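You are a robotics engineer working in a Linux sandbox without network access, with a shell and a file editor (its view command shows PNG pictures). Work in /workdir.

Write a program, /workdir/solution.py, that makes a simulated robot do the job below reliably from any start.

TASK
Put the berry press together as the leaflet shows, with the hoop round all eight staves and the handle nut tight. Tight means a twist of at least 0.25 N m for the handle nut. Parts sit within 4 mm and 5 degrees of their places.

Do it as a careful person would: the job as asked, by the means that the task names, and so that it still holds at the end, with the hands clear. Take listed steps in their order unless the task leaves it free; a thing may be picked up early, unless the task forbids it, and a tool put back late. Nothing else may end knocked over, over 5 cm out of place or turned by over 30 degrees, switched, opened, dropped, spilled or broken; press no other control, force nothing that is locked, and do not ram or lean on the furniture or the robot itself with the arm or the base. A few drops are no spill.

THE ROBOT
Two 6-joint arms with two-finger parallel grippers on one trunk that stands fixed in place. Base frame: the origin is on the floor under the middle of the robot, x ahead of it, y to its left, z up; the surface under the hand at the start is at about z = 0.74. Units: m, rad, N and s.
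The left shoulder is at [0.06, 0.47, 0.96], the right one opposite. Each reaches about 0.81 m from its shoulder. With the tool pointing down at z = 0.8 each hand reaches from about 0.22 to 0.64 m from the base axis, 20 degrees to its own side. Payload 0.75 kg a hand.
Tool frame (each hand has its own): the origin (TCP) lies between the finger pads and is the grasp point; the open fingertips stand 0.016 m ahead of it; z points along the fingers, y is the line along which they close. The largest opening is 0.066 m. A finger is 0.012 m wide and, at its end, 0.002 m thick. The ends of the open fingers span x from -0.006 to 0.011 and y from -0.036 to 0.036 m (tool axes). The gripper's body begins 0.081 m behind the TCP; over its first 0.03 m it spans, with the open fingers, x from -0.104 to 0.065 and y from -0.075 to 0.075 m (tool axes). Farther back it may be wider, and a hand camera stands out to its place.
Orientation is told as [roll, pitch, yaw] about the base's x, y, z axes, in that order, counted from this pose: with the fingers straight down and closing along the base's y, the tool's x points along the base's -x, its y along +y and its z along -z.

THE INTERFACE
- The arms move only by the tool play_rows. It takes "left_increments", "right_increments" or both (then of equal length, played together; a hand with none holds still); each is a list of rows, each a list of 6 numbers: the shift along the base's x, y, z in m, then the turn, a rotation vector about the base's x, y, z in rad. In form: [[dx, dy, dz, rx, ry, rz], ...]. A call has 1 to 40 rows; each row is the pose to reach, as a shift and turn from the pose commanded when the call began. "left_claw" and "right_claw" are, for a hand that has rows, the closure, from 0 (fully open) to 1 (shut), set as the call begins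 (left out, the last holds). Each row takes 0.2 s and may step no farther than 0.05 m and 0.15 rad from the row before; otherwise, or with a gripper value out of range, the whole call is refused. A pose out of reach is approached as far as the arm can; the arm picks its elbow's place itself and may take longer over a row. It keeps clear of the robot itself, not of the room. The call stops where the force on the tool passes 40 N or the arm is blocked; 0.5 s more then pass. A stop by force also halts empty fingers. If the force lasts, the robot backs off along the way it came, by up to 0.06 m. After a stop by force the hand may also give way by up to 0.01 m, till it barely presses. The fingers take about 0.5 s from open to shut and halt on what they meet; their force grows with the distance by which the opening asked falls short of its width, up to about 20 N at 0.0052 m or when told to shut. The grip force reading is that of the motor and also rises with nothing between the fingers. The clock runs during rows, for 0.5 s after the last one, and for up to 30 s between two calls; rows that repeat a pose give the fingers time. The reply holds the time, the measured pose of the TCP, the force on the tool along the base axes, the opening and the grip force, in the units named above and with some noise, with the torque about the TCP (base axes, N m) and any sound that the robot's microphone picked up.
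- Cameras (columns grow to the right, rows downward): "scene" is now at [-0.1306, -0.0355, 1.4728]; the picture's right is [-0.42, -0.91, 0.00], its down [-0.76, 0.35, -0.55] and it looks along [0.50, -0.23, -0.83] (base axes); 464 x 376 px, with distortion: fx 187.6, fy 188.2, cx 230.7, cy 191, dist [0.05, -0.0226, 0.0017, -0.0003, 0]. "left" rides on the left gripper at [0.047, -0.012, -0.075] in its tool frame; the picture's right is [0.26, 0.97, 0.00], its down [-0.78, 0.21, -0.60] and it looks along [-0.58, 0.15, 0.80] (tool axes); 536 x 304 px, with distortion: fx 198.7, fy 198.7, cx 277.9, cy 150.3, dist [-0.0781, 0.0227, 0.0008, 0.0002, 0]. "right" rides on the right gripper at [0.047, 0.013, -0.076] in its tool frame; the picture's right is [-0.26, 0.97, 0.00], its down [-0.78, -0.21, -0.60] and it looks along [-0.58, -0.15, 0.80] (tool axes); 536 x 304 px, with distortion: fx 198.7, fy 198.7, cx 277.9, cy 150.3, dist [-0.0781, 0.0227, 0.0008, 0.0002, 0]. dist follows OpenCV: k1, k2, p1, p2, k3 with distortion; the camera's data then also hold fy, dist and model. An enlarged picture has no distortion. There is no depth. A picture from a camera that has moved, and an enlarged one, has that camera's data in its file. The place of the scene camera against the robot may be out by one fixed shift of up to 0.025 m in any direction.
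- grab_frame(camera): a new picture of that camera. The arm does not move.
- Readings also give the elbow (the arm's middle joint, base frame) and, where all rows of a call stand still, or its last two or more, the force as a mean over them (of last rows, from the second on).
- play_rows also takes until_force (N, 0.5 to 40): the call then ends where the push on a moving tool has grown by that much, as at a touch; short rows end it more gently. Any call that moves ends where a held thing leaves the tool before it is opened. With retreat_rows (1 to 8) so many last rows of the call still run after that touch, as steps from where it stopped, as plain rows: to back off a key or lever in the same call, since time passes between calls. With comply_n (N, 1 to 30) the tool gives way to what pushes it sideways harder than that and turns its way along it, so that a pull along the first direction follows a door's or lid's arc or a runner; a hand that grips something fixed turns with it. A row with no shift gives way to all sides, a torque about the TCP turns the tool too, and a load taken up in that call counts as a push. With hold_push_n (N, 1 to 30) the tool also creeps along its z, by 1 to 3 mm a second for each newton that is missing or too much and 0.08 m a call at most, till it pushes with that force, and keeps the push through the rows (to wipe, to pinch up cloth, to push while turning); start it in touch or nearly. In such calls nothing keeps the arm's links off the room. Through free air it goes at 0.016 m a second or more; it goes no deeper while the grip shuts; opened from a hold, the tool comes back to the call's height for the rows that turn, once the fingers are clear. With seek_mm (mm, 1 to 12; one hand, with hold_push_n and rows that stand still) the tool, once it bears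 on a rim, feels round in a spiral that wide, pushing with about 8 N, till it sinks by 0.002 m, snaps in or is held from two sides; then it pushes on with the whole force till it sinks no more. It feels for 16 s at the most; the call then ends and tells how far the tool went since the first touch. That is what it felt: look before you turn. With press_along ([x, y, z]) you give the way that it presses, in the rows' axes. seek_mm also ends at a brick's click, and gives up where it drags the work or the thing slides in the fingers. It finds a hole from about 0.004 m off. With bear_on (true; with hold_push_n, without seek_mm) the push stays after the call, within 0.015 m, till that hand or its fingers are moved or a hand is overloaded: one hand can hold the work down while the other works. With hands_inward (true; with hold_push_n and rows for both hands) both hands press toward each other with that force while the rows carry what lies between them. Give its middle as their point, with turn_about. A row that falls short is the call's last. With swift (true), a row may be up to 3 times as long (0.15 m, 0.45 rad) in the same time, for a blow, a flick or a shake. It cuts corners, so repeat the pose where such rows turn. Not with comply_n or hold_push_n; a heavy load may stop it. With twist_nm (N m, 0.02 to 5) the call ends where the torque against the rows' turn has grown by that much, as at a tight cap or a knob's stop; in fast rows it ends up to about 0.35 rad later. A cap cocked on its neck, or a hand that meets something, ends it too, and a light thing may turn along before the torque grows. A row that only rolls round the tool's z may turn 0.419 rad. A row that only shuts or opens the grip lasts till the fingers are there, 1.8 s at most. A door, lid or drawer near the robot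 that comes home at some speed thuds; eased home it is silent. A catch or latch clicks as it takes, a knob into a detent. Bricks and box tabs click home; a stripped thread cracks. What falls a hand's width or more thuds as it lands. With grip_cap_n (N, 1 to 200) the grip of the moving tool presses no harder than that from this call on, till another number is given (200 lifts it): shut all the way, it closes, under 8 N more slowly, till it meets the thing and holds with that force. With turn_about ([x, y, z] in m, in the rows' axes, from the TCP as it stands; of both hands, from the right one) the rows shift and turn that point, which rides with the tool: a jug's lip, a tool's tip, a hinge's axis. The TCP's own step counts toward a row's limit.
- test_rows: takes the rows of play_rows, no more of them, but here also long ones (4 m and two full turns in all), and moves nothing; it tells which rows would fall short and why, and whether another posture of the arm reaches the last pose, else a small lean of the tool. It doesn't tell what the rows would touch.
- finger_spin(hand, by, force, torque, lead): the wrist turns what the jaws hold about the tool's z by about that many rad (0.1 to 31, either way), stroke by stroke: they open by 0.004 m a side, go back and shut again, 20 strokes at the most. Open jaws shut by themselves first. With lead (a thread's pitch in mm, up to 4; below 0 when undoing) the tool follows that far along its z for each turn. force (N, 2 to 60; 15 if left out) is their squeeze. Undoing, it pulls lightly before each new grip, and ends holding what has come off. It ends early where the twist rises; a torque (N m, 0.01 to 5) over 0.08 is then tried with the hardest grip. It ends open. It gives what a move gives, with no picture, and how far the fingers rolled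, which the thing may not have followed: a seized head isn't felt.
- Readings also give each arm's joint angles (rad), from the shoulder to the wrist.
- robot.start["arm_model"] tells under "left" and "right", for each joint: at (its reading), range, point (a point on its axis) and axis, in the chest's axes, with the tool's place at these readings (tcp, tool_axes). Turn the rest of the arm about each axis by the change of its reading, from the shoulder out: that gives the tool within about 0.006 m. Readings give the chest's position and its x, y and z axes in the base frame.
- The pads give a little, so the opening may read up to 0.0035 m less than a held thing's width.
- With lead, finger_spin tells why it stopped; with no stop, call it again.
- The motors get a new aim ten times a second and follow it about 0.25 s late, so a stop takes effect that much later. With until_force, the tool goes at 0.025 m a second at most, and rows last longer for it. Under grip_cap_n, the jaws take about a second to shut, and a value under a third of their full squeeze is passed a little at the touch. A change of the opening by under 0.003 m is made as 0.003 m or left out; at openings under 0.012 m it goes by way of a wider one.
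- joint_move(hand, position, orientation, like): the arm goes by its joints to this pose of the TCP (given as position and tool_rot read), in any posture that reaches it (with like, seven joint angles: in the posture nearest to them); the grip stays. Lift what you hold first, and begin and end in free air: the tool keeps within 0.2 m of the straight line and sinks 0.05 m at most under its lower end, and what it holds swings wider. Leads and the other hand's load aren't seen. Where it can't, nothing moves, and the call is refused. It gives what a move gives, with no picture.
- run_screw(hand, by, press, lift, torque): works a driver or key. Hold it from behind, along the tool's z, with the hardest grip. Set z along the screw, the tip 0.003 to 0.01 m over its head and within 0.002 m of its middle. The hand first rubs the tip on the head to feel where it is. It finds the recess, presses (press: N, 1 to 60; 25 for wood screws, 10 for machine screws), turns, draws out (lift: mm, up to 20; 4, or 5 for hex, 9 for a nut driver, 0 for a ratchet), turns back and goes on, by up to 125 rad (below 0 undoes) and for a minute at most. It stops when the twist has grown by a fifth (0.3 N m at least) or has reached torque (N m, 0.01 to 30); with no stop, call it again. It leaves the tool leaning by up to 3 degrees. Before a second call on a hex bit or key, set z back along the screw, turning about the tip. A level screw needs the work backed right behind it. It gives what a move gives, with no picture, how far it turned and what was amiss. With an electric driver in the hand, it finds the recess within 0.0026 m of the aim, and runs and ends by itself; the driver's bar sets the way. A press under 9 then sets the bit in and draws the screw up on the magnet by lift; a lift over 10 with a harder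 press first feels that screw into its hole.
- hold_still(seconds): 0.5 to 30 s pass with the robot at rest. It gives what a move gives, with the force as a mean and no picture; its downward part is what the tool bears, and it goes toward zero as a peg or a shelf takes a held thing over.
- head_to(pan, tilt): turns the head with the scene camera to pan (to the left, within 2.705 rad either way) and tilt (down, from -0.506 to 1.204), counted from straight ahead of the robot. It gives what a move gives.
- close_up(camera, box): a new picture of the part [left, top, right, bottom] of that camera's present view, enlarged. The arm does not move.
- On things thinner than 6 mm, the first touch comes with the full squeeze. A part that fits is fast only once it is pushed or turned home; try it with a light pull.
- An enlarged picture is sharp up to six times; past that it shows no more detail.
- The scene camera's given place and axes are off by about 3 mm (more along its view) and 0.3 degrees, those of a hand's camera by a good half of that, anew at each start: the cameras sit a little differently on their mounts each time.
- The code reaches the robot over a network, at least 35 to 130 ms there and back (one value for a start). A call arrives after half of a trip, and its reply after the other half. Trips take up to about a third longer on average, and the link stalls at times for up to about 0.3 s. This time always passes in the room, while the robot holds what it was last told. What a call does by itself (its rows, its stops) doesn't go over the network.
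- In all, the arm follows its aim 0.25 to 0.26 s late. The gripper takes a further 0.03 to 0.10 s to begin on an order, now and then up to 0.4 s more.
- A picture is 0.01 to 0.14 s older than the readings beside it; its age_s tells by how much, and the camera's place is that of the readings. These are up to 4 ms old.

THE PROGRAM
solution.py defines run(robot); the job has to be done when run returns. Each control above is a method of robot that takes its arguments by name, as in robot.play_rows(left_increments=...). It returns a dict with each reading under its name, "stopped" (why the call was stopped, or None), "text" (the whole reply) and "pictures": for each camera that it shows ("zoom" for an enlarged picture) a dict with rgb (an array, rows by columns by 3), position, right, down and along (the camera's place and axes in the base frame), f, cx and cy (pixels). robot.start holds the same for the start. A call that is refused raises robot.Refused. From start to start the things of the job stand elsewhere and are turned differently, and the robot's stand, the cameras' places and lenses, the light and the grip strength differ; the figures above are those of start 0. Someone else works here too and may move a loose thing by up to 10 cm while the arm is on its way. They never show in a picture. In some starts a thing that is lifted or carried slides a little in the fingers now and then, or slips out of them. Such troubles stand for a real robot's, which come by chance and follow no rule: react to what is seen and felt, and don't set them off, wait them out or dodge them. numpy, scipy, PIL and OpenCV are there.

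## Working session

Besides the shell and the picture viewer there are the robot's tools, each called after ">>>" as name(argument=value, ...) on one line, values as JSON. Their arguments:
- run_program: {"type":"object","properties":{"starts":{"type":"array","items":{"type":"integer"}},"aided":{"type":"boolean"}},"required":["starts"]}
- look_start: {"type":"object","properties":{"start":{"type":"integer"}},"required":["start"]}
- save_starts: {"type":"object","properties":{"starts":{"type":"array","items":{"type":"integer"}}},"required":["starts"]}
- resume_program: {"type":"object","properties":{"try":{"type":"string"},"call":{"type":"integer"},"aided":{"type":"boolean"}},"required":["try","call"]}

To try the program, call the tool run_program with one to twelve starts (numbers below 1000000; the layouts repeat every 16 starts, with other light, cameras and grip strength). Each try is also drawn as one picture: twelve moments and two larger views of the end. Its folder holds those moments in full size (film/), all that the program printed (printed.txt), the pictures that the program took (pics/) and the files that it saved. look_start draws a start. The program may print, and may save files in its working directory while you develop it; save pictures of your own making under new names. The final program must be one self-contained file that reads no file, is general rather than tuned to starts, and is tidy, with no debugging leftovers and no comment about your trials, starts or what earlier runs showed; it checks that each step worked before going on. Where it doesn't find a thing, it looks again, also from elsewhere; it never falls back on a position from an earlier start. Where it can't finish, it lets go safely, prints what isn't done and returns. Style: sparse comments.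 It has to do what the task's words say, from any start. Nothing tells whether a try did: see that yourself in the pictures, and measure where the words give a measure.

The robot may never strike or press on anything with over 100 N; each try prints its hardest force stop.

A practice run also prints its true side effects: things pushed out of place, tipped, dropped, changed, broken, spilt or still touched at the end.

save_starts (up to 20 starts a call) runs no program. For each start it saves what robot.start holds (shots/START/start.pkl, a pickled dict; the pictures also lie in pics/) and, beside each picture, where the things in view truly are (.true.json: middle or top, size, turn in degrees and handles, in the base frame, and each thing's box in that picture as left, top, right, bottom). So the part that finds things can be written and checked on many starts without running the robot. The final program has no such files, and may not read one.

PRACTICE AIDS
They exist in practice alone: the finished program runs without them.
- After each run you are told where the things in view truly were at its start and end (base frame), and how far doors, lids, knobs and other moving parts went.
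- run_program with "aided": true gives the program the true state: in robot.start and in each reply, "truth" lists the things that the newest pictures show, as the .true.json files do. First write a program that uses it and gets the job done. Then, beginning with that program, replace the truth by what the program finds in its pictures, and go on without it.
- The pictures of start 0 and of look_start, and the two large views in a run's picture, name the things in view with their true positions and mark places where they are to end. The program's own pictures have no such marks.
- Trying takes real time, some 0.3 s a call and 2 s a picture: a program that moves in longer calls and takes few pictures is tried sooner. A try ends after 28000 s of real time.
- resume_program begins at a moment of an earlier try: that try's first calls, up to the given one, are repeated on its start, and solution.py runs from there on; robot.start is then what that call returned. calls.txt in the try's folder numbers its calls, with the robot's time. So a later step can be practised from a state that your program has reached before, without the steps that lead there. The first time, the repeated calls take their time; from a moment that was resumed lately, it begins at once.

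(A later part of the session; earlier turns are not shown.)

```bash
cd /workdir; cat src/f_hand.py src/d_arm.py
```

```text
# ---------------------------------------------------------------- the hands and their cameras

EMPTY = 2 * MM


def camera_pose(picture):
    axes = np.array([picture[k] for k in ("right", "down", "along")]).T
    return pose(picture["position"], Rotation.from_matrix(axes).as_matrix())


def pixels_of(lens, T, points):
    local = apply(inv(T), points)
    return local[:, :2] / local[:, 2:].clip(0.01) * lens["f"] + [lens["cx"], lens["cy"]]


def close_up(robot, camera, pixels, margin):
    size = np.array(robot.start["pictures"][camera]["rgb"].shape[1::-1])
    low, high = (pixels.min(0) - margin).clip(0, size), (pixels.max(0) + margin).clip(0, size)
    half = size / 2 * np.clip(((high - low) / size).max(), 1 / 6, 1)
    middle = ((low + high) / 2).clip(half, size - half)
    return robot.close_up(camera=camera, box=np.r_[middle - half, middle + half].clip(0).tolist())["pictures"]["zoom"]


def corners_of(things):
    return np.vstack([apply(t.T, t.kind.shape.corners) for t in things])


class Hand(Arm):
    def __init__(self, robot, name):
        super().__init__(name)
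        self.robot, self.lens = robot, robot.start["pictures"][name]
        self.slack, self.tint, self.held, self.grasp = np.zeros(6), None, None, None
        self.read(robot.start)
        self.given_mount = self.mount = inv(self.forward(self.q)) @ camera_pose(self.lens)

    def read(self, reply):
        turn = Rotation.from_euler("xyz", reply[self.name + "_tool_rot"]).as_matrix()
        self.q = self.inverse(pose(reply[self.name + "_position"], turn @ DOWN))
        self.gap, self.reply, self.settled = reply[self.name + "_finger_gap"], reply, False

    @property
    def tool(self):
        return self.tool_at(self.q)

    @property
    def load(self):
        return Thing(self.held.kind, self.tool @ self.held.T)

    @property
    def foot(self):
        return self.held.T[:3, 3]

    @property
    def fingers(self):
        return [Thing(kind, self.tool @ pose(Y * side * self.gap / 2)) for kind, side in zip(FINGERS, (1, -1))]

    @property
    def limbs(self):
        return self.fingers + [Thing(GRIPPER, self.tool), Thing(FOREARM, pose(self.shift) @ self.links(self.q + self.bias)[0])]

    def play(self, path, opening=None, pressing=False, midway=False, **options):
        """Follows postures, one a row, aiming past them by the joints' play; tells why it stopped, if it did.

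        While pressing, what the arm falls short by is kept as a push; the next plain move takes it back."""
        start, aims = self.q, [self.q + self.slack]
        slack = self.slack if pressing else self.slack.clip(-1.3 * PLAY, 1.3 * PLAY)
        for before, goal in itertools.pairwise([start, *path]):
            slack = slack + np.clip(3 * (goal - before), np.minimum(0, -0.9 * PLAY - slack), np.maximum(0, 0.9 * PLAY - slack))
            for n in itertools.count(2):
                T = self.forward(between := np.linspace(aims[-1], goal + slack, n))
                if (norm(offset(T[1:], T[:-1]).reshape(-1, 2, 3)) < [0.048, 0.145]).all():
                    break
            aims += list(between[1:])
        if len(aims) > 41 or np.min(path, axis=0)[2] < min(0.33, start[2] - 0.01):
            raise Trouble(f"the {self.name} arm cannot reach there")
        if opening is not None:
            options[self.name + "_claw"] = float(np.clip(1 - opening / 0.066, 0, 1))
        rows = offset(self.forward(np.array(aims[1:])), self.forward(aims[0]))
        self.read(self.robot.play_rows(**{self.name + "_increments": rows.tolist()}, **options))
        moved = self.q - start
        if self.reply["stopped"]:
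            self.slack = self.slack * ("until_force" in options)
        elif not midway and np.abs(path[-1] - start).max() > (0.15 if pressing else 0.06):
            self.slack = slack
        elif pressing or midway:
            self.slack = aims[-1] - self.q
        else:
            self.slack = np.clip(aims[-1] - self.q, -1.3 * PLAY, 1.3 * PLAY)
            self.slack += 0.6 * ramp(np.abs(moved), 0.0015, 0.006) * (np.sign(moved) * PLAY - self.slack)
        return self.reply["stopped"]

    def follow(self, path, opening=None):
        parts = np.array_split(np.vstack([path, path[-1:]]), len(path) // 28 + 1)
        for part in parts:
            if self.play(part, opening, midway=part is not parts[-1]):
                raise Trouble(f"the {self.name} arm was stopped on its way: {self.reply['stopped']}")
            if norm(offset(self.tool, self.tool_at(part[-1]))[:3]) > 0.04:
                raise Trouble(f"the {self.name} arm fell short")

    def slide(self, T, speed=0.05, **options):
        """Moves the tool in a straight line."""
        step = offset(T, self.tool)
        n = min(30, int(max(norm(step[:3]) / speed / 0.2, norm(step[3:]) / 0.1)) + 1)
        return self.play(self.joints(nudged(self.tool, np.outer(np.arange(1, n + 1) / n, step))), **options)

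    def miss(self, T, point):
        return (apply(self.tool, point) - apply(T, point))[0]

    def servo(self, T, point=TIP, within=(0.7, 0.7, 1.0)):
        """Corrects the tool until a point that rides with it lies within so many mm of its place, asking less with each try."""
        for lenience in 1 + (np.arange(10) / 5) ** 2:
            if max(norm(self.miss(T, point) / within) / MM, norm(offset(self.tool, T)[3:]) / (0.9 * DEG)) < lenience or self.play([self.joints(T)]):
                return

    def approach(self, T):
        """Covers the last stretch to a pose in short steps, unless the fingers are held back twice running."""
        way, held_back = unit(-self.miss(T, TIP)), 0
        while (left := -self.miss(T, TIP) @ way) > 3 * MM:
            rest = max(0, left - 8 * MM)
            stopped = self.slide(pose(-way * rest) @ T, pressing=True)
            held_back = (held_back + left - rest) * (-self.miss(T, TIP) @ way > left - 1.5 * MM)
            if stopped or held_back > 12 * MM:
                raise Trouble("the fingers met something on their way")

    def feel(self, T, point, force, speed=0.025, patience=2):
        """Goes toward a pose until it is there or is held back; tells how far the point still has to go."""
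        way = unit(-self.miss(T, point))

        def left():
            return -self.miss(T, point) @ way

        def gives():
            """A short plain push, which takes up the joints' friction: that would pass for a touch."""
            before = left()
            self.slide(pose(-way * max(0, before - 3 * MM)) @ T, pressing=True)
            return before - left() > 1.3 * MM

        gives()
        for _ in range(25):
            before = left()
            if before < 2 * MM or not self.slide(T, speed, until_force=force, pressing=True) and left() < 3 * MM:
                break
            if before - left() < 4 * MM < left() + 2 * MM and not any(gives() for _ in range(patience)):
                break
        return left()

    def grip(self, opening):
        self.play([self.q] * 3, opening)

    def take(self, T, grasp):
        self.approach(T)
        self.servo(T, within=(1, 1, 1.2))
        self.grip(0)
        if not grasp.fits(self.gap):
            raise Trouble("the fingers missed their grip")
        self.grasp = grasp

    def lower(self, aim, beyond, force):
        """Lowers the load until it bears on something; tells how far above its aim it is."""
        self.feel(raised(aim, -beyond), self.foot, force)
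        return self.miss(aim, self.foot)[2]

    def ease_down(self, aim):
        """Brings the load to its aim from just above, starting over rather than dragging it; tells whether it got there."""
        for lenience in 1 + (np.arange(14) / 11) ** 2:
            self.servo(raised(aim, 5 * MM), self.foot, (0.7, 0.7, 1.5))
            for height in (2.5, 0.8, 0.8, 0.8):
                self.slide(raised(aim, height * MM))
                miss = self.miss(aim, self.foot) / MM
                if miss[2] < 3 and norm(miss[:2]) > 0.7 * lenience:
                    break
                if miss[2] < 1.8:
                    return True
        return False

    def let_go(self, opening=None):
        thing, self.held = self.held and self.load, None
        self.grip(opening or self.grasp.loose)
        self.slide(backed(self.tool, BACK[-1]))
        return thing

    def withdraw(self):
        """Loosens the fingers and backs them away from whatever they are near."""
        self.grip(min(0.066, self.gap + 6 * MM))
        for away in (backed(self.tool, 0.04), raised(self.tool, 0.04)):
            if np.isfinite(self.strain(self.joints(away), 0.15)):
                return self.slide(away)

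    def look(self, points, margin=14):
        if not self.settled:
            self.read(self.robot.hold_still(seconds=0.5))
            self.settled = True
        picture = close_up(self.robot, self.name, pixels_of(self.lens, self.tool @ self.mount, points), margin)
        view = View(picture["rgb"], self.tool @ self.mount, picture["f"], (picture["cx"], picture["cy"]), self.fingers, self.tint)
        self.tint = view.tint if self.tint is None else self.tint
        return view


class Head:
    """The scene camera, turned to the table."""

    def __init__(self, robot):
        robot.head_to(pan=-0.2, tilt=0.92)
        self.robot, self.lens = robot, robot.grab_frame(camera="scene")["pictures"]["scene"]
        self.correction, self.tint = np.eye(4), None

    def overview(self, blockers):
        grid = np.mgrid[ZONE[0, 0]:ZONE[1, 0]:20j, ZONE[0, 1]:ZONE[1, 1]:40j, TABLE:TABLE + 0.06:2j].reshape(3, -1).T
        pixels = pixels_of(self.lens, camera_pose(self.lens), grid)
        tile = np.array(self.lens["rgb"].shape[1::-1]) / 5.9
        cells, counts = np.unique((pixels - pixels.min(0)) // tile, axis=0, return_counts=True)
        boxes = [pixels] + [pixels.min(0) + tile * [cell, cell + 1] for cell in cells[counts > 12]]
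        pictures = [close_up(self.robot, "scene", corners, 4) for corners in boxes]
        rgb, f, centre = mosaic(pictures)
        view = View(rgb, self.correction @ camera_pose(pictures[0]), f, centre, blockers)
        self.tint = view.tint
        return view

    def look(self, points, blockers, margin=6):
        picture = close_up(self.robot, "scene", pixels_of(self.lens, self.correction @ camera_pose(self.lens), points), margin)
        return View(picture["rgb"], self.correction @ camera_pose(picture), picture["f"], (picture["cx"], picture["cy"]), blockers, self.tint)


class Calibration:
    """Finds the arms' joint errors, the cameras' mounts and the scene's shift from sightings of the base."""

    SPREAD = np.r_[np.array([20, 20, 8]) * MM, 0.5 * DEG, np.tile(np.r_[[2.5 * DEG] * 6, [1.5 * MM] * 3, [0.2 * DEG] * 3], 2)]

    def __init__(self, hands, base):
        self.hands, self.surveyed, self.x = hands, base, np.zeros(len(self.SPREAD))
        self.sightings = {hand: [] for hand in hands}

    def add(self, hand, view, fit, base):
        noise = inv(fit.info + prior(50, 10)) + inv(prior(0.4, 0.12, view.T, fit.pivot))
        middle = inv(base) @ pose(fit.pivot)
        self.sightings[hand].append((hand.q, inv(view.T) @ fit.motion @ pose(fit.pivot), middle, np.linalg.cholesky(inv(noise)).T))
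        self.x = least_squares(self.misfit, self.x, loss="soft_l1", f_scale=2.5, max_nfev=12).x
        self.misfit(self.x)

    def misfit(self, x):
        errors = x * self.SPREAD
        self.base, misfits = self.surveyed @ spin(Z, errors[3]), [x]
        for hand, own in zip(self.hands, errors[4:].reshape(2, 12)):
            hand.shift, hand.bias, hand.mount = errors[:3], own[:6], nudged(hand.given_mount, own[6:])
            if self.sightings[hand]:
                q, seen, middle, weight = map(np.array, zip(*self.sightings[hand]))
                misfits.append((weight @ offset(hand.tool_at(q) @ hand.mount @ seen, self.base @ middle)[..., None]).ravel())
        return np.concatenate(misfits)


def sight_base(view, base, others):
    """Fits the base in a view whose own pose may be far out; gives the fit and the pose it started from."""
    red = cv2.morphologyEx((view.colour("red") > 0.5).astype(np.uint8), cv2.MORPH_CLOSE, np.ones((5, 5)))
    labels = cv2.connectedComponents(red)[1]
    if not labels.any():
        return None, base
    patch = ndimage.binary_fill_holes(labels == np.bincount(labels[labels > 0]).argmax())
    tries, random = [], np.random.default_rng(0)
    for k in range(12):
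        T = base @ pose(R=rot(random.normal(0, [2.5, 2.5, 4]) * DEG * (k > 0)))
        for _ in range(3 * (k != 1)):
            shown = view.mask([Thing(BASE, T)]) > view.mask(view.blockers + others)
            if shown.any():
                middle = T[:3, 3] + Z * 0.04
                pixel = view.project(middle) + (np.argwhere(patch).mean(0) - np.argwhere(shown).mean(0))[::-1]
                depth = view.f / view.scale(middle) * np.clip(shown.sum() / patch.sum(), 0.8, 1.25) ** 0.5
                T = pose(apply(view.T, np.r_[(pixel - view.centre) / view.f, 1] * depth)[0] - middle) @ T
        for reaches in ((7, 5, 3.5, 2.5, 1.5), (3, 2, 1.3, 0.8)):
            start, fit = T, Fit([view], press_at(T), prior(10, 4), reaches, others=others)
            T = fit.motion @ T
        tries.append((fit, start))
        if fit.support > 0.8:
            break
    return max(tries, key=lambda t: t[0].support)


def lookouts(hand, target, distances, terrain, floor):
    """Postures from which a hand's camera has a point in clear view."""
    random = np.random.default_rng(0)
    n, to = 1500, target - hand.shoulder
    R = (spin(Z, np.arctan2(to[1], to[0]) + random.uniform(-1.2, 1.2, n)) @ spin(Y, random.uniform(-1.2, 0.2, n))
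         @ pose(R=DOWN) @ spin(Z, random.uniform(-2.5, 2.5, n)))
    ahead = hand.mount[:3, 3] + np.outer(random.uniform(*distances, n), unit(np.array([-0.3, -5 * hand.mount[1, 3], 1])))
    q = hand.joints(pose(target) @ R @ pose(-ahead))
    q = q[hand.strain(q) < 1.5]
    points = hand.body(q, hand_points(0.066)[::3])
    roomy = np.min([terrain.clearance(points + shift * 0.03) for shift in (X, Y, -Y)], axis=0) >= 20
    return q[roomy & (points[..., 2].min(1) > floor)]


# ---------------------------------------------------------------- the arms

LOW = np.array([-2.2, -1.7, 0.45, -2.9, 0.22, -3.0])
HIGH = np.array([2.2, 1.2, 2.7, 2.9, 2.13, 3.0])
EASE = np.array([0.3, 0.15, 0.6, 1.4, 0.3, 0.4])
PLAY = np.array([5.5, 10.5, 8, 3, 2, 5]) * 1e-3  # how far friction lets each joint trail its aim
DOWN = np.diag([-1.0, 1, -1])
TIP = np.array([3.5, 0, 16]) * MM
DECK_EDGE = np.array([0.174, 0, 0.834])
HAND_CORE = np.array([(0, 0, -190), (0, 0, -145), (0, 42, -95), (0, -42, -95), (28, 0, -90), (-75, 0, -120), (0, 28, -40), (0, -28, -40), (0, 0, 4)]) * MM

GRIPPER = Kind("gripper", Shape([box(29, 79, -115, -77), slab(25, 72, -33, 33, -109, -66), slab(-114, -25, -30, 30, -154, -92),
                                 box(39, 44, -239, -111)], step=0.1))
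FOREARM = Kind("forearm", Shape([drum(40, -40, 320)], step=0.1))


def skin(shape, step):
    """Points spread over a shape's surface."""
    points = []
    for corners in shape.pieces:
        for triangle in corners[ConvexHull(corners).simplices]:
            n = int(2 * norm(triangle - np.roll(triangle, 1, 0)).max() / step) + 1
            points.append(np.array([(i, j, n - i - j) for i in range(n + 1) for j in range(n + 1 - i)]) @ triangle / n)
    points = np.vstack([shape.corners] + points)
    return points[np.unique(np.rint(points / step), axis=0, return_index=True)[1]]


FINGER_SKIN, GRIPPER_SKIN, FOREARM_SKIN = (skin(k.shape, s * MM) for k, s in ((FINGERS[0], 5), (GRIPPER, 13), (FOREARM, 20)))


def hand_points(gap):
    finger = FINGER_SKIN + Y * gap / 2
    return np.vstack([finger, finger * [1, -1, 1], GRIPPER_SKIN])


class Arm:
    """An arm's geometry as its motors read it, and the errors of that reading."""

    def __init__(self, name):
        self.name = name
        self.shoulder = np.array([0.06, 0.47 if name == "left" else -0.47, 0.96])
        self.shift, self.bias = np.zeros(3), np.zeros(6)
        self.park = self.inverse(pose(self.shoulder * [0, 1.06, 0] + [0.29, 0, 1.15], DOWN))

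    def links(self, q):
        forearm = pose(self.shoulder) @ spin(Z, q[..., 0]) @ spin(Y, q[..., 1]) @ pose([0.06, 0, 0.3]) @ spin(Y, q[..., 2])
        return forearm, forearm @ pose(Z * 0.3) @ spin(Z, q[..., 3]) @ spin(Y, q[..., 4]) @ spin(Z, q[..., 5]) @ pose(Z * 0.2)

    def forward(self, q):
        return self.links(q)[1]

    def inverse(self, T):
        x, y, z = np.moveaxis(T[..., :3, 3] - 0.2 * T[..., :3, 2] - self.shoulder, -1, 0)
        pan, out, upper = np.arctan2(y, x), np.hypot(x, y), np.hypot(0.06, 0.3)
        reach = np.hypot(out, z)
        lean = np.arctan2(out, z) - np.arccos(((upper ** 2 + reach ** 2 - 0.09) / (2 * upper * reach)).clip(-1, 1))
        lift, fore = lean - np.arctan2(0.06, 0.3), np.arctan2(out - upper * np.sin(lean), z - upper * np.cos(lean))
        M = (spin(Y, -fore) @ spin(Z, -pan) @ T)[..., :3, :3]
        return np.stack([pan, lift, wrap(fore - lift), np.arctan2(M[..., 1, 2], M[..., 0, 2]), np.arccos(M[..., 2, 2].clip(-1, 1)),
                         np.arctan2(M[..., 2, 1], -M[..., 2, 0])], -1)

    def strain(self, q, leeway=0.0):
        """How awkward postures are; infinite out of reach or too near the robot's own deck."""
        out = 0.06 * np.cos(q[..., 1]) + 0.3 * (np.sin(q[..., 1]) + np.sin(q[..., 1] + q[..., 2]))
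        room = np.concatenate([np.minimum(q - LOW, HIGH - q) / EASE, (out[..., None] - 0.16) / 0.08, np.ones_like(q[..., :1])], -1)
        able = (room > -leeway).all(-1)
        over = (apply(self.forward(q[able]), HAND_CORE) - DECK_EDGE)[..., ::2]
        room[able, -1:] = (norm(over.clip(0)).min(-1, keepdims=True) - 0.048) / 0.018
        return np.where((room > -leeway).all(-1), (1 - room).clip(0) ** 2 @ [3, 3, 7, 3, 4, 3, 3, 3], np.inf)

    def tool_at(self, q):
        return pose(self.shift) @ self.forward(q + self.bias)

    def joints(self, T):
        return self.inverse(pose(-self.shift) @ T) - self.bias

    def body(self, q, carried):
        """Points on the forearm and the given ones, which ride on the tool."""
        forearm, tool = (pose(self.shift) @ T for T in self.links(q + self.bias))
        return np.concatenate([apply(forearm, FOREARM_SKIN), apply(tool, carried)], -2)


class Terrain:
    """The table as a height map, grown by a series of margins (mm)."""

    CORNER = np.array([0.05, -1.05, TABLE])
    MARGINS = np.array([0, 1, 2, 3, 5, 7, 10, 14, 20, 28])

    def __init__(self, things):
        height = np.full((900, 1800), -99, np.int16)
        pieces = [(apply(t.T, p) - self.CORNER) / MM for t in things for p in t.kind.shape.pieces]
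        for piece in sorted(pieces, key=lambda p: p[:, 2].max()):
            cv2.fillConvexPoly(height, cv2.convexHull(np.rint(piece[:, 1::-1]).astype(np.int32)), round(piece[:, 2].max()))
        levels = []
        for margin in range(self.MARGINS[-1] + 1):
            if margin in self.MARGINS:
                levels.append(height)
            height = cv2.dilate(height, cv2.getStructuringElement(cv2.MORPH_RECT if margin % 2 else cv2.MORPH_CROSS, (3, 3)))
        self.levels = np.stack(levels, -1)

    def clearance(self, points):
        """For each set of points, its distance (mm) from the things; none if it touches the table."""
        p = ((points - self.CORNER) / MM).reshape(-1, 3)
        i, j = np.rint(p[:, :2]).astype(int).clip(0, [899, 1799]).T
        near = p[:, 2] < self.levels[i, j, -1] + self.MARGINS[-1]
        clear = np.where(p[:, 2] < 1, 0.0, self.MARGINS[-1])
        above = p[near, 2:] - self.levels[i[near], j[near]]
        clear[near] = np.minimum(clear[near], np.maximum(above, np.r_[0, self.MARGINS[:-1]]).min(1))
        return clear.reshape(points.shape[:-1]).min(-1)


def route(arm, start, goal, carried, terrain):
    """Postures, one for each row, that lead over the things and slow down near them."""

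    def detours(q, wide):
        """Postures near one end of the way, over it or also to its sides, each with its cost."""
        T = arm.tool_at(q)
        inward = unit((arm.shoulder - T[:3, 3]) * [1, 1, 0])
        shifts = [Z * up + inward * back for up in (0.03, 0.07, 0.11, 0.16) for back in (0, up / 2)]
        if wide:
            shifts += [Z * up + side * out for side in around(inward[None], 8) for up, out in ((0.01, 0.07), (0.05, 0.06), (0.05, 0.13), (0.11, 0.11))]
        found = arm.joints(pose(np.vstack(shifts)) @ T)
        costs = arm.strain(found) + 40 * ramp(found[:, 2], 0.62, 0.45)
        return [(q, 0)] + [(p, cost) for p, cost in zip(found, costs) if np.isfinite(cost) and np.abs(p - q).max() < 1.2]

    def leg(a, b):
        key = a.tobytes() + b.tobytes()
        if key not in legs:
            qs = np.linspace(a, b, int(np.abs((b - a) * [0.6, 0.6, 0.5, 0.25, 0.25, 0.12]).sum() / 0.025) + 2)
            T, points = arm.tool_at(qs), arm.body(qs, carried)
            clear, low = terrain.clearance(points), points[..., 2].min(1) - TABLE
            clear = np.minimum(clear[1:], clear[:-1])
            step = offset(T[1:], T[:-1])
            rows = np.maximum(norm(step[:, :3]) / 0.04, norm(step[:, 3:]) / 0.125) * (1 + 3 * ramp(clear, 26, 4))
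            risk = 12 * ramp(clear, 10, 0) ** 2 * rows + 500 * norm(step[:, :2]) * ramp(low[1:], 0.125, 0.07)
            blocked = (clear < 1) & (norm(T[1:, :3, 3] - first) > 0.04)
            legs[key] = qs[1:], rows, (rows + risk).sum() + (np.inf if blocked.any() else 0)
        return legs[key]

    legs, first, best, least = {}, arm.tool_at(start)[:3, 3], None, np.inf
    for wide in (False, True):
        outs = [(a, cost + leg(start, a)[2]) for a, cost in detours(start, wide)]
        ins = [(b, cost + leg(b, goal)[2]) for b, cost in detours(goal, wide)]
        ends = sorted(((out + back, a, b) for a, out in outs for b, back in ins), key=lambda end: end[0])[:400]
        for middle, (cost, a, b) in itertools.product(([], [arm.park]), ends):
            stops = [a, *middle, b]
            if cost + np.abs(np.diff(stops, axis=0)).max(1).sum() * 7 < least:
                cost += sum(leg(p, q)[2] for p, q in itertools.pairwise(stops))
                if cost < least:
                    best, least = [start, *stops, goal], cost
        if least < 150:
            break
    if best is None:
        raise Trouble("no free way for the arm")
    parts = [leg(p, q) for p, q in itertools.pairwise(best)]
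    qs, clock = np.vstack([start] + [p[0] for p in parts]), np.r_[0, np.cumsum(np.concatenate([p[1] for p in parts]))]
    ticks = np.linspace(0, clock[-1], int(clock[-1]) + 2)[1:]
    return np.array([np.interp(ticks, clock, joint) for joint in qs.T]).T
```

```bash
cd /workdir; cat dev/zdev.py dev/build.sh dev/m1.py dev/sum.sh
```

```text
# ================================================================ DEV LAYER
import pickle, time, traceback, base64, zlib, io
np.set_printoptions(precision=1, suppress=True, linewidth=200)
LOG = open("log.txt", "w", buffering=1)
CAP = [3300]; NCALL = [0]; CLOCK = [0.0]; T0 = time.time(); VIEWS = []; LOADS = []; TRUTH = [None]
def say(*a): print("%6.1f #%d" % (CLOCK[0], NCALL[0]), *a, file=LOG)
class Tap:
    def __init__(s, robot): s._r = robot; s.start = robot.start; s.Refused = robot.Refused; TRUTH[0] = robot.start.get("truth")
    def __getattr__(s, name):
        f = getattr(s._r, name)
        def call(**k):
            NCALL[0] += 1
            if time.time() - T0 > CAP[0]: raise KeyboardInterrupt("dev cap")
            r = f(**k); CLOCK[0] = r.get("clock", CLOCK[0])
            if r.get("truth"): TRUTH[0] = r["truth"]
            extra = [l for l in r.get("text", "").split("\n") if l and not l.startswith(("left_", "right_", "chest", "head", "clock", "left joints", "right joints", "stops so far")) and "changed by as much" not in l]
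            if name not in ("close_up", "grab_frame") and extra: say("   !", name, " / ".join(extra)[:260])
            return r
        return call
def draw(view, things, k=1):
    im = cv2.resize(np.clip(view.rgb - 6, 0, 255).astype(np.uint8)[..., ::-1], None, fx=k, fy=k, interpolation=cv2.INTER_CUBIC)
    for t in things:
        P, o, ol, _ = t.kind.shape.edges(apply(inv(t.T), view.eye)[0]); P = apply(t.T, P)
        v = view.unhidden(P, [x for x in things if x is not t] + view.blockers)
        for u, l in zip((view.project(P[v]) + .5) * k - .5, ol[v]): cv2.circle(im, tuple(int(a) for a in np.round(u * 16)), 12, (0, 255, 0) if l else (255, 120, 0), -1, shift=4)
    return im
def shot(tag, view, things):
    im = draw(view, things); cv2.putText(im, "%d %s" % (NCALL[0], tag), (4, 14), 0, .5, (0, 255, 255), 1)
    cv2.imwrite("v%04d_%s.jpg" % (NCALL[0], tag.split()[0]), im, [1, 88])
def wrap_method(cls, name):
    def deco(g):
        f = getattr(cls, name); setattr(cls, name, lambda *a, **k: g(f, *a, **k))
    return deco
def tilt(T): return np.degrees(np.arccos(min(1, -T[2, 2])))
TWISTING = [False]; LASTVIEW = [None]; LASTFIT = [None]
@wrap_method(Hand, "look")
def _(f, s, *a, **k):
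    T = s.tool; v = LASTVIEW[0] = f(s, *a, **k)
    if norm(offset(s.tool, T)[:3]) > 1 * MM: say("     creep", offset(s.tool, T)[:3] / MM)
    VIEWS.append(dict(call=NCALL[0], hand=s.name, T=v.T, f=v.f, centre=v.centre, tool=s.tool, gap=s.gap, tint=s.tint, held=s.held and (s.held.kind.name, s.held.T), things=[(t.kind.name, t.T, t.rest) for t in JOB[0].things if t.kind.name != "leaflet"]))
    return v
@wrap_method(Fit, "__init__")
def _(f, s, *a, **k): f(s, *a, **k); LASTFIT[0] = s
@wrap_method(Hand, "play")
def _(f, s, path, opening=None, **k):
    r = f(s, path, opening, **k); e = offset(s.tool @ pose(TIP), s.tool_at(path[-1]) @ pose(TIP))
    say("     play", s.name[0], len(path), " ".join(n[0] + ("" if v is True else str(v)) for n, v in k.items()), "err", e[:3] / MM, e[3:] / DEG, "q %.2f %.2f" % (s.q[2], s.q[4]), "F", np.array(s.reply[s.name + "_contact_force"]), "M %.2f" % s.reply[s.name + "_torque"][2] if TWISTING[0] else "", "gap %.1f" % (s.gap / MM), "STOP" if r else "")
    return r
@wrap_method(Calibration, "add")
def _(f, s, hand, view, fit, base):
    x = offset(fit.motion @ base, s.surveyed); f(s, hand, view, fit, base)
    say("  cal", hand.name, "sup %.2f" % fit.support, x[:3] / MM, x[3:] / DEG, "bias", hand.bias / DEG, "shift", hand.shift / MM, "mount", offset(hand.mount, hand.given_mount)[:3] / MM)
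@wrap_method(Job, "refit")
def _(f, s, view, thing, reaches):
    T = thing.T; r = f(s, view, thing, reaches); x = offset(r.T, T)
    if r.shown > .05: say("  refit", thing.kind.name, thing.centre / MM, "score %.2f shown %.2f" % (r.score, r.shown), x[:2] / MM, "rise %.1f yaw %.1f" % (r.rise / MM, x[5] / DEG))
    if thing is TARGET[0]: shot("refit %.2f" % r.score, view, [Thing(r.kind, raised(r.T, r.rise))])
    return r
@wrap_method(Job, "see_load")
def _(f, s, hand, *views):
    T = hand.held.T; sup = f(s, hand, *views)
    x = offset(hand.held.T, T); shot("load %.2f" % sup, LASTVIEW[0], [hand.load])
    for v in views: shot("loadscene", v, [hand.load])
    LOADS.append(dict(call=NCALL[0], hand=VIEWS[-1], before=T, after=hand.held.T, sup=sup, truth=TRUTH[0], shift=SHIFT[0], scene=[dict(T=v.T, f=v.f, centre=v.centre, tint=s.head.tint, blockers=[(t.kind.name, t.T) for t in v.blockers]) for v in views]))
    say("  load sup %.2f seen %d" % (sup, LASTFIT[0].seen), x[:3] / MM, x[3:] / DEG, truth_of(hand.load)); return sup
@wrap_method(Job, "sight_press")
def _(f, s, view, others=()):
    M = f(s, view, others); fit = LASTFIT[0]; say("  press%s sup %.2f seen %d" % ("" if view is LASTVIEW[0] else "(scene)", fit.support, fit.seen), fit.x[:3] / MM, fit.x[3:] / DEG)
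    shot("press %.2f" % fit.support, view, [Thing(t.kind, M @ t.T) for t in s.press + s.placed] + list(others)); LASTSCENE[0] = view; return M
@wrap_method(Hand, "lower")
def _(f, hand, aim, *a, **k):
    r = f(hand, aim, *a, **k); say("  lower", hand.miss(aim, hand.held.T[:3, 3]) / MM); return r
LASTSCENE = [None]
def true_of(name): return [(t["centre"], t.get("yaw"), t.get("tilt")) for t in TRUTH[0] or [] if name in t["name"]]
@wrap_method(Job, "find_nut")
def _(f, s):
    try: T, gap = f(s)
    finally: say("NUT sup %.2f" % s.nut_support, true_of("nut"))
    say("  gap %.2f yaw %.0f" % (gap / MM, heading(T) / DEG)); shot("nut", LASTSCENE[0], s.placed[-1:]); return T, gap
@wrap_method(Job, "crank")
def _(f, s, nut, angle): say("CRANK %.0f" % (angle / DEG)); return f(s, nut, angle)
@wrap_method(Job, "twist")
def _(f, s, nut): say("TWIST"); TWISTING[0] = True; r = f(s, nut); say("  tight", r); return r
@wrap_method(Trouble, "__init__")
def _(f, s, *a): f(s, *a); say("TROUBLE", *a)
@wrap_method(Job, "advance")
def _(f, s):
    n = len(s.placed); checkpoint("advance"); f(s)
    if len(s.placed) > n and TRUTH[0]: say("  placed", s.placed[-1].kind.name, truth_of(s.placed[-1]))
    if len(s.placed) > n and s.placed[-1].kind is HOOP:
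        s.park(*s.hands); v = s.scene_of_press(); s.sits(v, s.placed[-1]); say("HOOP", truth_of(s.placed[-1]), true_of("hoop"), [t[2] for t in true_of("stave")])
@wrap_method(Job, "free_hands")
def _(f, s): say("FREE", [(h.held and h.held.kind.name, round(h.gap / MM, 1)) for h in s.hands]); f(s)
@wrap_method(Job, "search")
def _(f, s):
    m = [k.name for k in PARTS if sum(t.kind is k for t in s.things) < k.count]
    if m: say("SEARCH", m)
    f(s)
@wrap_method(Hand, "feel")
def _(f, s, T, point, *a, **k):
    r = f(s, T, point, *a, **k); say("  feel left %.1f" % (r / MM), s.miss(T, point) / MM); return r
@wrap_method(Job, "sits")
def _(f, s, view, thing):
    r = f(s, view, thing); fit = LASTFIT[0]; say("  SITS%s" % ("" if view is LASTVIEW[0] else "(scene)"), thing.kind.name, r, "sup %.2f seen %d" % (fit.support, fit.seen), fit.x[:3] / MM, fit.x[3:] / DEG); return r
def logged(f, *a, **k):
    try: return f(*a, **k)
    except Trouble: raise
    except Exception: say("BUG", traceback.format_exc()); raise
for _n in ("advance", "survey", "free_hands", "get_bearings"): wrap_method(Job, _n)(logged)
TARGET = [None]; JOB = [None]; SHIFT = [None]
def truth_of(thing):
    if not TRUTH[0]: return ""
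    c = [np.array(t["centre"]) for t in TRUTH[0] if "centre" in t]
    if SHIFT[0] is None: SHIFT[0] = np.median([min((t.centre - x for t in JOB[0].loose), key=norm) for x in c], 0)
    return "truth %s" % (min((thing.centre - SHIFT[0] - x for x in c), key=norm) / MM)
@wrap_method(Job, "pick")
def _(f, s, m):
    TARGET[0] = m.source.thing
    say("PICK", m.source.thing.kind.name, m.arm.name, "at", m.source.thing.centre / MM, "rest", m.source.thing.rest, "w %.0f tilt %.0f skew %d cost %.1f" % (m.grasp.width / MM, tilt(m.source.T @ m.turn @ m.grasp.T), m.source.skew, getattr(m, "cost", -1)), "to", m.target.T[:3, 3] / MM, m.target.rest, "real %.0f" % (time.time() - T0))
    return f(s, m)
@wrap_method(Job, "note")
def _(f, s, found):
    f(s, found)
    for t in found: say("  found", t.kind.name, t.centre / MM, "rest", t.rest, "score %.2f" % t.score)
@wrap_method(Head, "overview")
def _(f, s, *a):
    v = f(s, *a); cv2.imwrite("v%04d_overview.jpg" % NCALL[0], np.clip(v.rgb - 6, 0, 255).astype(np.uint8)[..., ::-1]); return v
@wrap_method(Job, "__init__")
def _(f, s, robot): JOB[0] = s; f(s, robot)
@wrap_method(Job, "get_bearings")
def _(f, s): f(s); truth_of(s.press[0]); say("BASE", s.press[0].T[:3, 3] / MM, heading(s.press[0].T) / DEG, "true shift", SHIFT[0] is not None and SHIFT[0] / MM)
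NAMED = {k.name: k for k in PARTS + (RACK, PEG, BASE, SCREW, ELBOW_ROOM)}
NAMED.update({"g%s%d" % (k.name, i): g for k, gs in GRASPS.items() for i, g in enumerate(gs)})
class Pk(pickle.Pickler):
    def persistent_id(s, o):
        if isinstance(o, Tap): return "robot"
        if isinstance(o, Kind) and o.name in NAMED: return o.name
        if isinstance(o, np.ndarray) and o.ndim == 3 and o.dtype == np.uint8: return "img%d,%d" % o.shape[:2]
        if isinstance(o, type) and o.__name__ in globals() and o.__module__ == __name__: return "cls" + o.__name__
def checkpoint(tag):
    with open("ck%04d.pkl" % NCALL[0], "wb") as f: Pk(f).dump((JOB[0], NCALL[0], SHIFT[0]))
def restore(robot, data):
    class Un(pickle.Unpickler):
        def persistent_load(s, k):
            if k == "robot": return robot
            if k.startswith("img"): return np.zeros((*map(int, k[3:].split(",")), 3), np.uint8)
            return globals()[k[3:]] if k.startswith("cls") else NAMED[k]
    JOB[0], NCALL[0], SHIFT[0] = Un(io.BytesIO(zlib.decompress(base64.b64decode(data)))).load()
    robot.start = dict(robot.start, pictures={"scene": JOB[0].head.lens, **{h.name: h.lens for h in JOB[0].hands}})
    return JOB[0]
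def guarded(body):
    def run(robot):
        try: body(Tap(robot))
        except (Exception, KeyboardInterrupt) as e: say(traceback.format_exc()); print("EXC", repr(e)[:200])
        for h in JOB[0].hands if JOB[0] else []: say("last", h.name, h.q / DEG)
        say("END real %.0f" % (time.time() - T0)); pickle.dump(VIEWS, open("views.pkl", "wb")); pickle.dump(LOADS, open("loads.pkl", "wb"))
    return run
@wrap_method(Job, "sighted")
def _(f, s, view, thing, reaches):
    r = f(s, view, thing, reaches)
    if thing.kind is HEAD and r.shown > .5:
        o = settle(view, laid(HEAD, r.T, 1 - r.rest), [t for t in s.things if t is not thing], (5, 3, 2, 1.3, 0.8), prior([6, 6, 2], [0.5, 0.5, 10]))
        say("  HEADREST", r.rest, "score %.2f other %.2f" % (r.score, o.score), "hand" if view is LASTVIEW[0] else "scene", true_of("thrust"))
    return r
#!/bin/bash
# build.sh [main.py [checkpoint.pkl]] : dev build of solution.py; no arguments = clean build
cd /workdir
if [ $# -eq 0 ]; then cat src/[a-z]_*.py > solution.py; exit; fi
cat src/[a-z]_*.py dev/zdev.py > solution.py
if [ -n "$2" ]; then python3 -c "import sys,zlib,base64;print('STATE=%r'%base64.b64encode(zlib.compress(open('$2','rb').read())))" >> solution.py; else echo "STATE=None" >> solution.py; fi
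cat dev/$1 >> solution.py
python3 -m py_compile solution.py
_run, _Job = run, Job
@guarded
def run(robot):
    global Job
    if STATE:
        job = restore(robot, STATE); r = robot.hold_still(seconds=.5)
        for h in job.hands: h.read(r)
        Job = lambda robot: job
    try: _run(robot)
    finally: Job = _Job
    job = JOB[0]; v = job.head.look(corners_of(job.press), job.limbs); shot("end", v, [])
    v = job.scene_of_press()
    for t in job.placed: job.sits(v, t)
#!/bin/bash
cd /workdir/runs; for d in $1; do n=$(grep -c " PICK " $d/log.txt); echo "$d picks $n $(grep -h 'END real' $d/log.txt | sed 's/.*END//') BUG $(grep -c BUG $d/log.txt) tw $(grep -c 'TWIST' $d/log.txt) cr $(grep -c CRANK $d/log.txt): $(grep -h TROUBLE $d/log.txt | sed 's/.*#\([0-9]*\) TROUBLE/\1/; s/the right arm was stopped on its way: stopped//; s/the left arm was stopped on its way: stopped//' | cut -c1-75 | awk '{k=$0; sub(/^[0-9]* /,"",k); if(!(k in s)){s[k]=$1}; c[k]++} END{for(k in c) printf "[%s x%d @%s] ", k, c[k], s[k]}' | cut -c1-420)"; grep -h "HOOP" $d/log.txt | sed 's/.*HOOP/    HOOP/'; grep -h -B3 "tight True" $d/log.txt | grep -o " M [-0-9.]*" | tr '\n' ' '; echo; done
```

```bash
cd /workdir; grep -h "SITS.*spacer" runs/034*/log.txt | cut -c1-130 | head -60; echo; grep -h "SITS.*ring" runs/034*/log.txt | cut -c1-130 | head -20
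```

```text
 957.0 #740   SITS spacer True sup 0.42 seen 90 [0.3 0.2 0.4] [ 0.8 -0.4 -0. ]
1055.6 #815   SITS spacer False sup 0.24 seen 64 [-1.2 -1.   0.8] [-0.4  0.2  0.2]
1059.2 #817   SITS(scene) spacer True sup 0.66 seen 103 [-0.6 -0.4 -0.5] [-0.4 -0.4  0. ]
1288.5 #974   SITS(scene) spacer False sup 0.38 seen 60 [-0.3  0.6 -0.6] [ 0.  -0.6 -0. ]
1288.5 #974   SITS(scene) spacer False sup 0.38 seen 37 [-0.  -0.6  0.3] [0.  0.2 0. ]
 974.0 #829   SITS spacer False sup 0.25 seen 83 [-0.5  0.3  0. ] [0.3 1.1 0. ]
 981.4 #832   SITS(scene) spacer True sup 0.41 seen 108 [-0.   0.1 -0.1] [-0.2 -0.2  0. ]
1081.3 #922   SITS spacer True sup 0.47 seen 93 [-0.1  0.1  0.4] [-0.   0.3 -0.1]
1319.6 #1079   SITS(scene) spacer False sup 0.27 seen 53 [ 0.1  0.6 -0.1] [-0.2 -0.4  0. ]
1319.6 #1079   SITS(scene) spacer False sup 0.21 seen 34 [-0.1  0.6 -0.2] [-0.1 -0.1  0. ]
 885.7 #688   SITS spacer False sup 0.38 seen 82 [0.7 0.5 0.4] [-0.  -0.2  0. ]
 888.8 #690   SITS(scene) spacer True sup 0.42 seen 109 [0.3 0.5 0.1] [-0.1 -0.5 -0. ]
 939.6 #732   SITS spacer True sup 0.60 seen 102 [-0.3  0.  -0. ] [-0.2  0.2  0. ]
1226.6 #934   SITS(scene) spacer True sup 0.46 seen 55 [ 0.   0.3 -0.2] [-0.3 -0.7  0. ]
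1226.6 #934   SITS(scene) spacer True sup 0.47 seen 42 [-0.3  0.3 -0.4] [ 0.1  0.2 -0. ]
 761.1 #641   SITS spacer True sup 0.77 seen 82 [-0.   0.3  0.2] [-0.1 -0.4  0.3]
 850.9 #717   SITS spacer True sup 0.61 seen 98 [-0.4  0.1  0.8] [0.2 0.4 0.1]
1055.3 #863   SITS(scene) spacer False sup 0.29 seen 56 [-0.   0.5 -0.2] [-0.1 -0.4 -0. ]
1055.3 #863   SITS(scene) spacer True sup 0.52 seen 36 [-0.2  0.4 -0.3] [-0.1  0.   0.1]
 781.6 #643   SITS spacer True sup 0.63 seen 94 [0.4 0.5 0.3] [-0.  -0.5  0.2]
 834.3 #687   SITS spacer True sup 0.62 seen 95 [ 0.2 -0.9  0.2] [0.2 0.3 0.1]
1092.7 #871   SITS(scene) spacer True sup 0.40 seen 58 [-0.1  0.7 -0.2] [-0.4 -0.2  0. ]
1092.7 #871   SITS(scene) spacer True sup 0.51 seen 36 [0.4 0.  0.4] [ 0.3  0.1 -0. ]
 933.9 #739   SITS spacer True sup 0.50 seen 82 [-0.1 -0.2  0.2] [ 0.2 -0.5 -0.1]
 980.4 #778   SITS spacer True sup 0.49 seen 93 [0.1 0.8 0.8] [ 0.2 -0.1  0.1]
1253.5 #965   SITS(scene) spacer True sup 0.40 seen 57 [-0.2  0.1 -0.3] [-0.1 -0.6 -0. ]
1253.5 #965   SITS(scene) spacer False sup 0.40 seen 36 [-0.4 -0.2 -0.3] [ 0.  -0.1 -0. ]
 994.4 #917   SITS spacer True sup 0.70 seen 99 [ 0.3  0.5 -0.2] [-0.9 -0.1  0.2]
1086.6 #991   SITS spacer True sup 0.77 seen 78 [-0.9 -0.3  0.7] [-0.1  0.   0. ]
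1346.6 #1198   SITS(scene) spacer True sup 0.55 seen 55 [ 0.2  0.9 -0.1] [-0.9 -0.6  0. ]
1346.6 #1198   SITS(scene) spacer True sup 0.51 seen 35 [ 0.1 -0.1  0.1] [ 0.3  0.1 -0. ]

1140.6 #893   SITS brass ring True sup 1.00 seen 48 [-0.1  0.2  1. ] [ 0.   0.1 -0.1]
1288.5 #974   SITS(scene) brass ring False sup 0.04 seen 12 [-0.1 -0.1 -0. ] [ 0. -0. -0.]
1163.5 #993   SITS brass ring True sup 0.91 seen 52 [1.  0.8 1.2] [-0.   0.3  0.1]
1319.6 #1079   SITS(scene) brass ring False sup 0.06 seen 17 [-0.1  0.3 -0.1] [-0. -0.  0.]
1079.9 #855   SITS brass ring True sup 0.99 seen 54 [0.8 0.1 1.2] [0.4 0.  0.1]
1226.6 #934   SITS(scene) brass ring True sup 0.43 seen 14 [ 0.5 -0.2  0.6] [0.1 0.2 0. ]
 927.5 #789   SITS brass ring True sup 0.71 seen 74 [ 0.4 -0.3  0.7] [ 1.  -0.6  0.1]
1055.3 #863   SITS(scene) brass ring False sup 0.09 seen 21 [-0.1 -0.2  0. ] [ 0.  0. -0.]
 919.9 #765   SITS brass ring True sup 1.00 seen 48 [0.  0.2 0.7] [ 0.   0.2 -0. ]
1092.7 #871   SITS(scene) brass ring False sup 0.28 seen 19 [ 0.1 -0.1  0.1] [0.  0.1 0. ]
1073.7 #858   SITS brass ring True sup 0.73 seen 72 [ 0.1 -0.3  0.7] [ 0.6 -0.7  0.1]
1253.5 #965   SITS(scene) brass ring False sup 0.18 seen 19 [ 0.4 -0.1  0.5] [0.1 0.1 0. ]
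1207.0 #1114   SITS brass ring True sup 0.72 seen 71 [ 0.1 -0.1  0.4] [-0.4 -0.6  0. ]
1346.6 #1198   SITS(scene) brass ring False sup 0.05 seen 12 [ 0.2 -0.1  0.2] [ 0.   0.1 -0. ]
```

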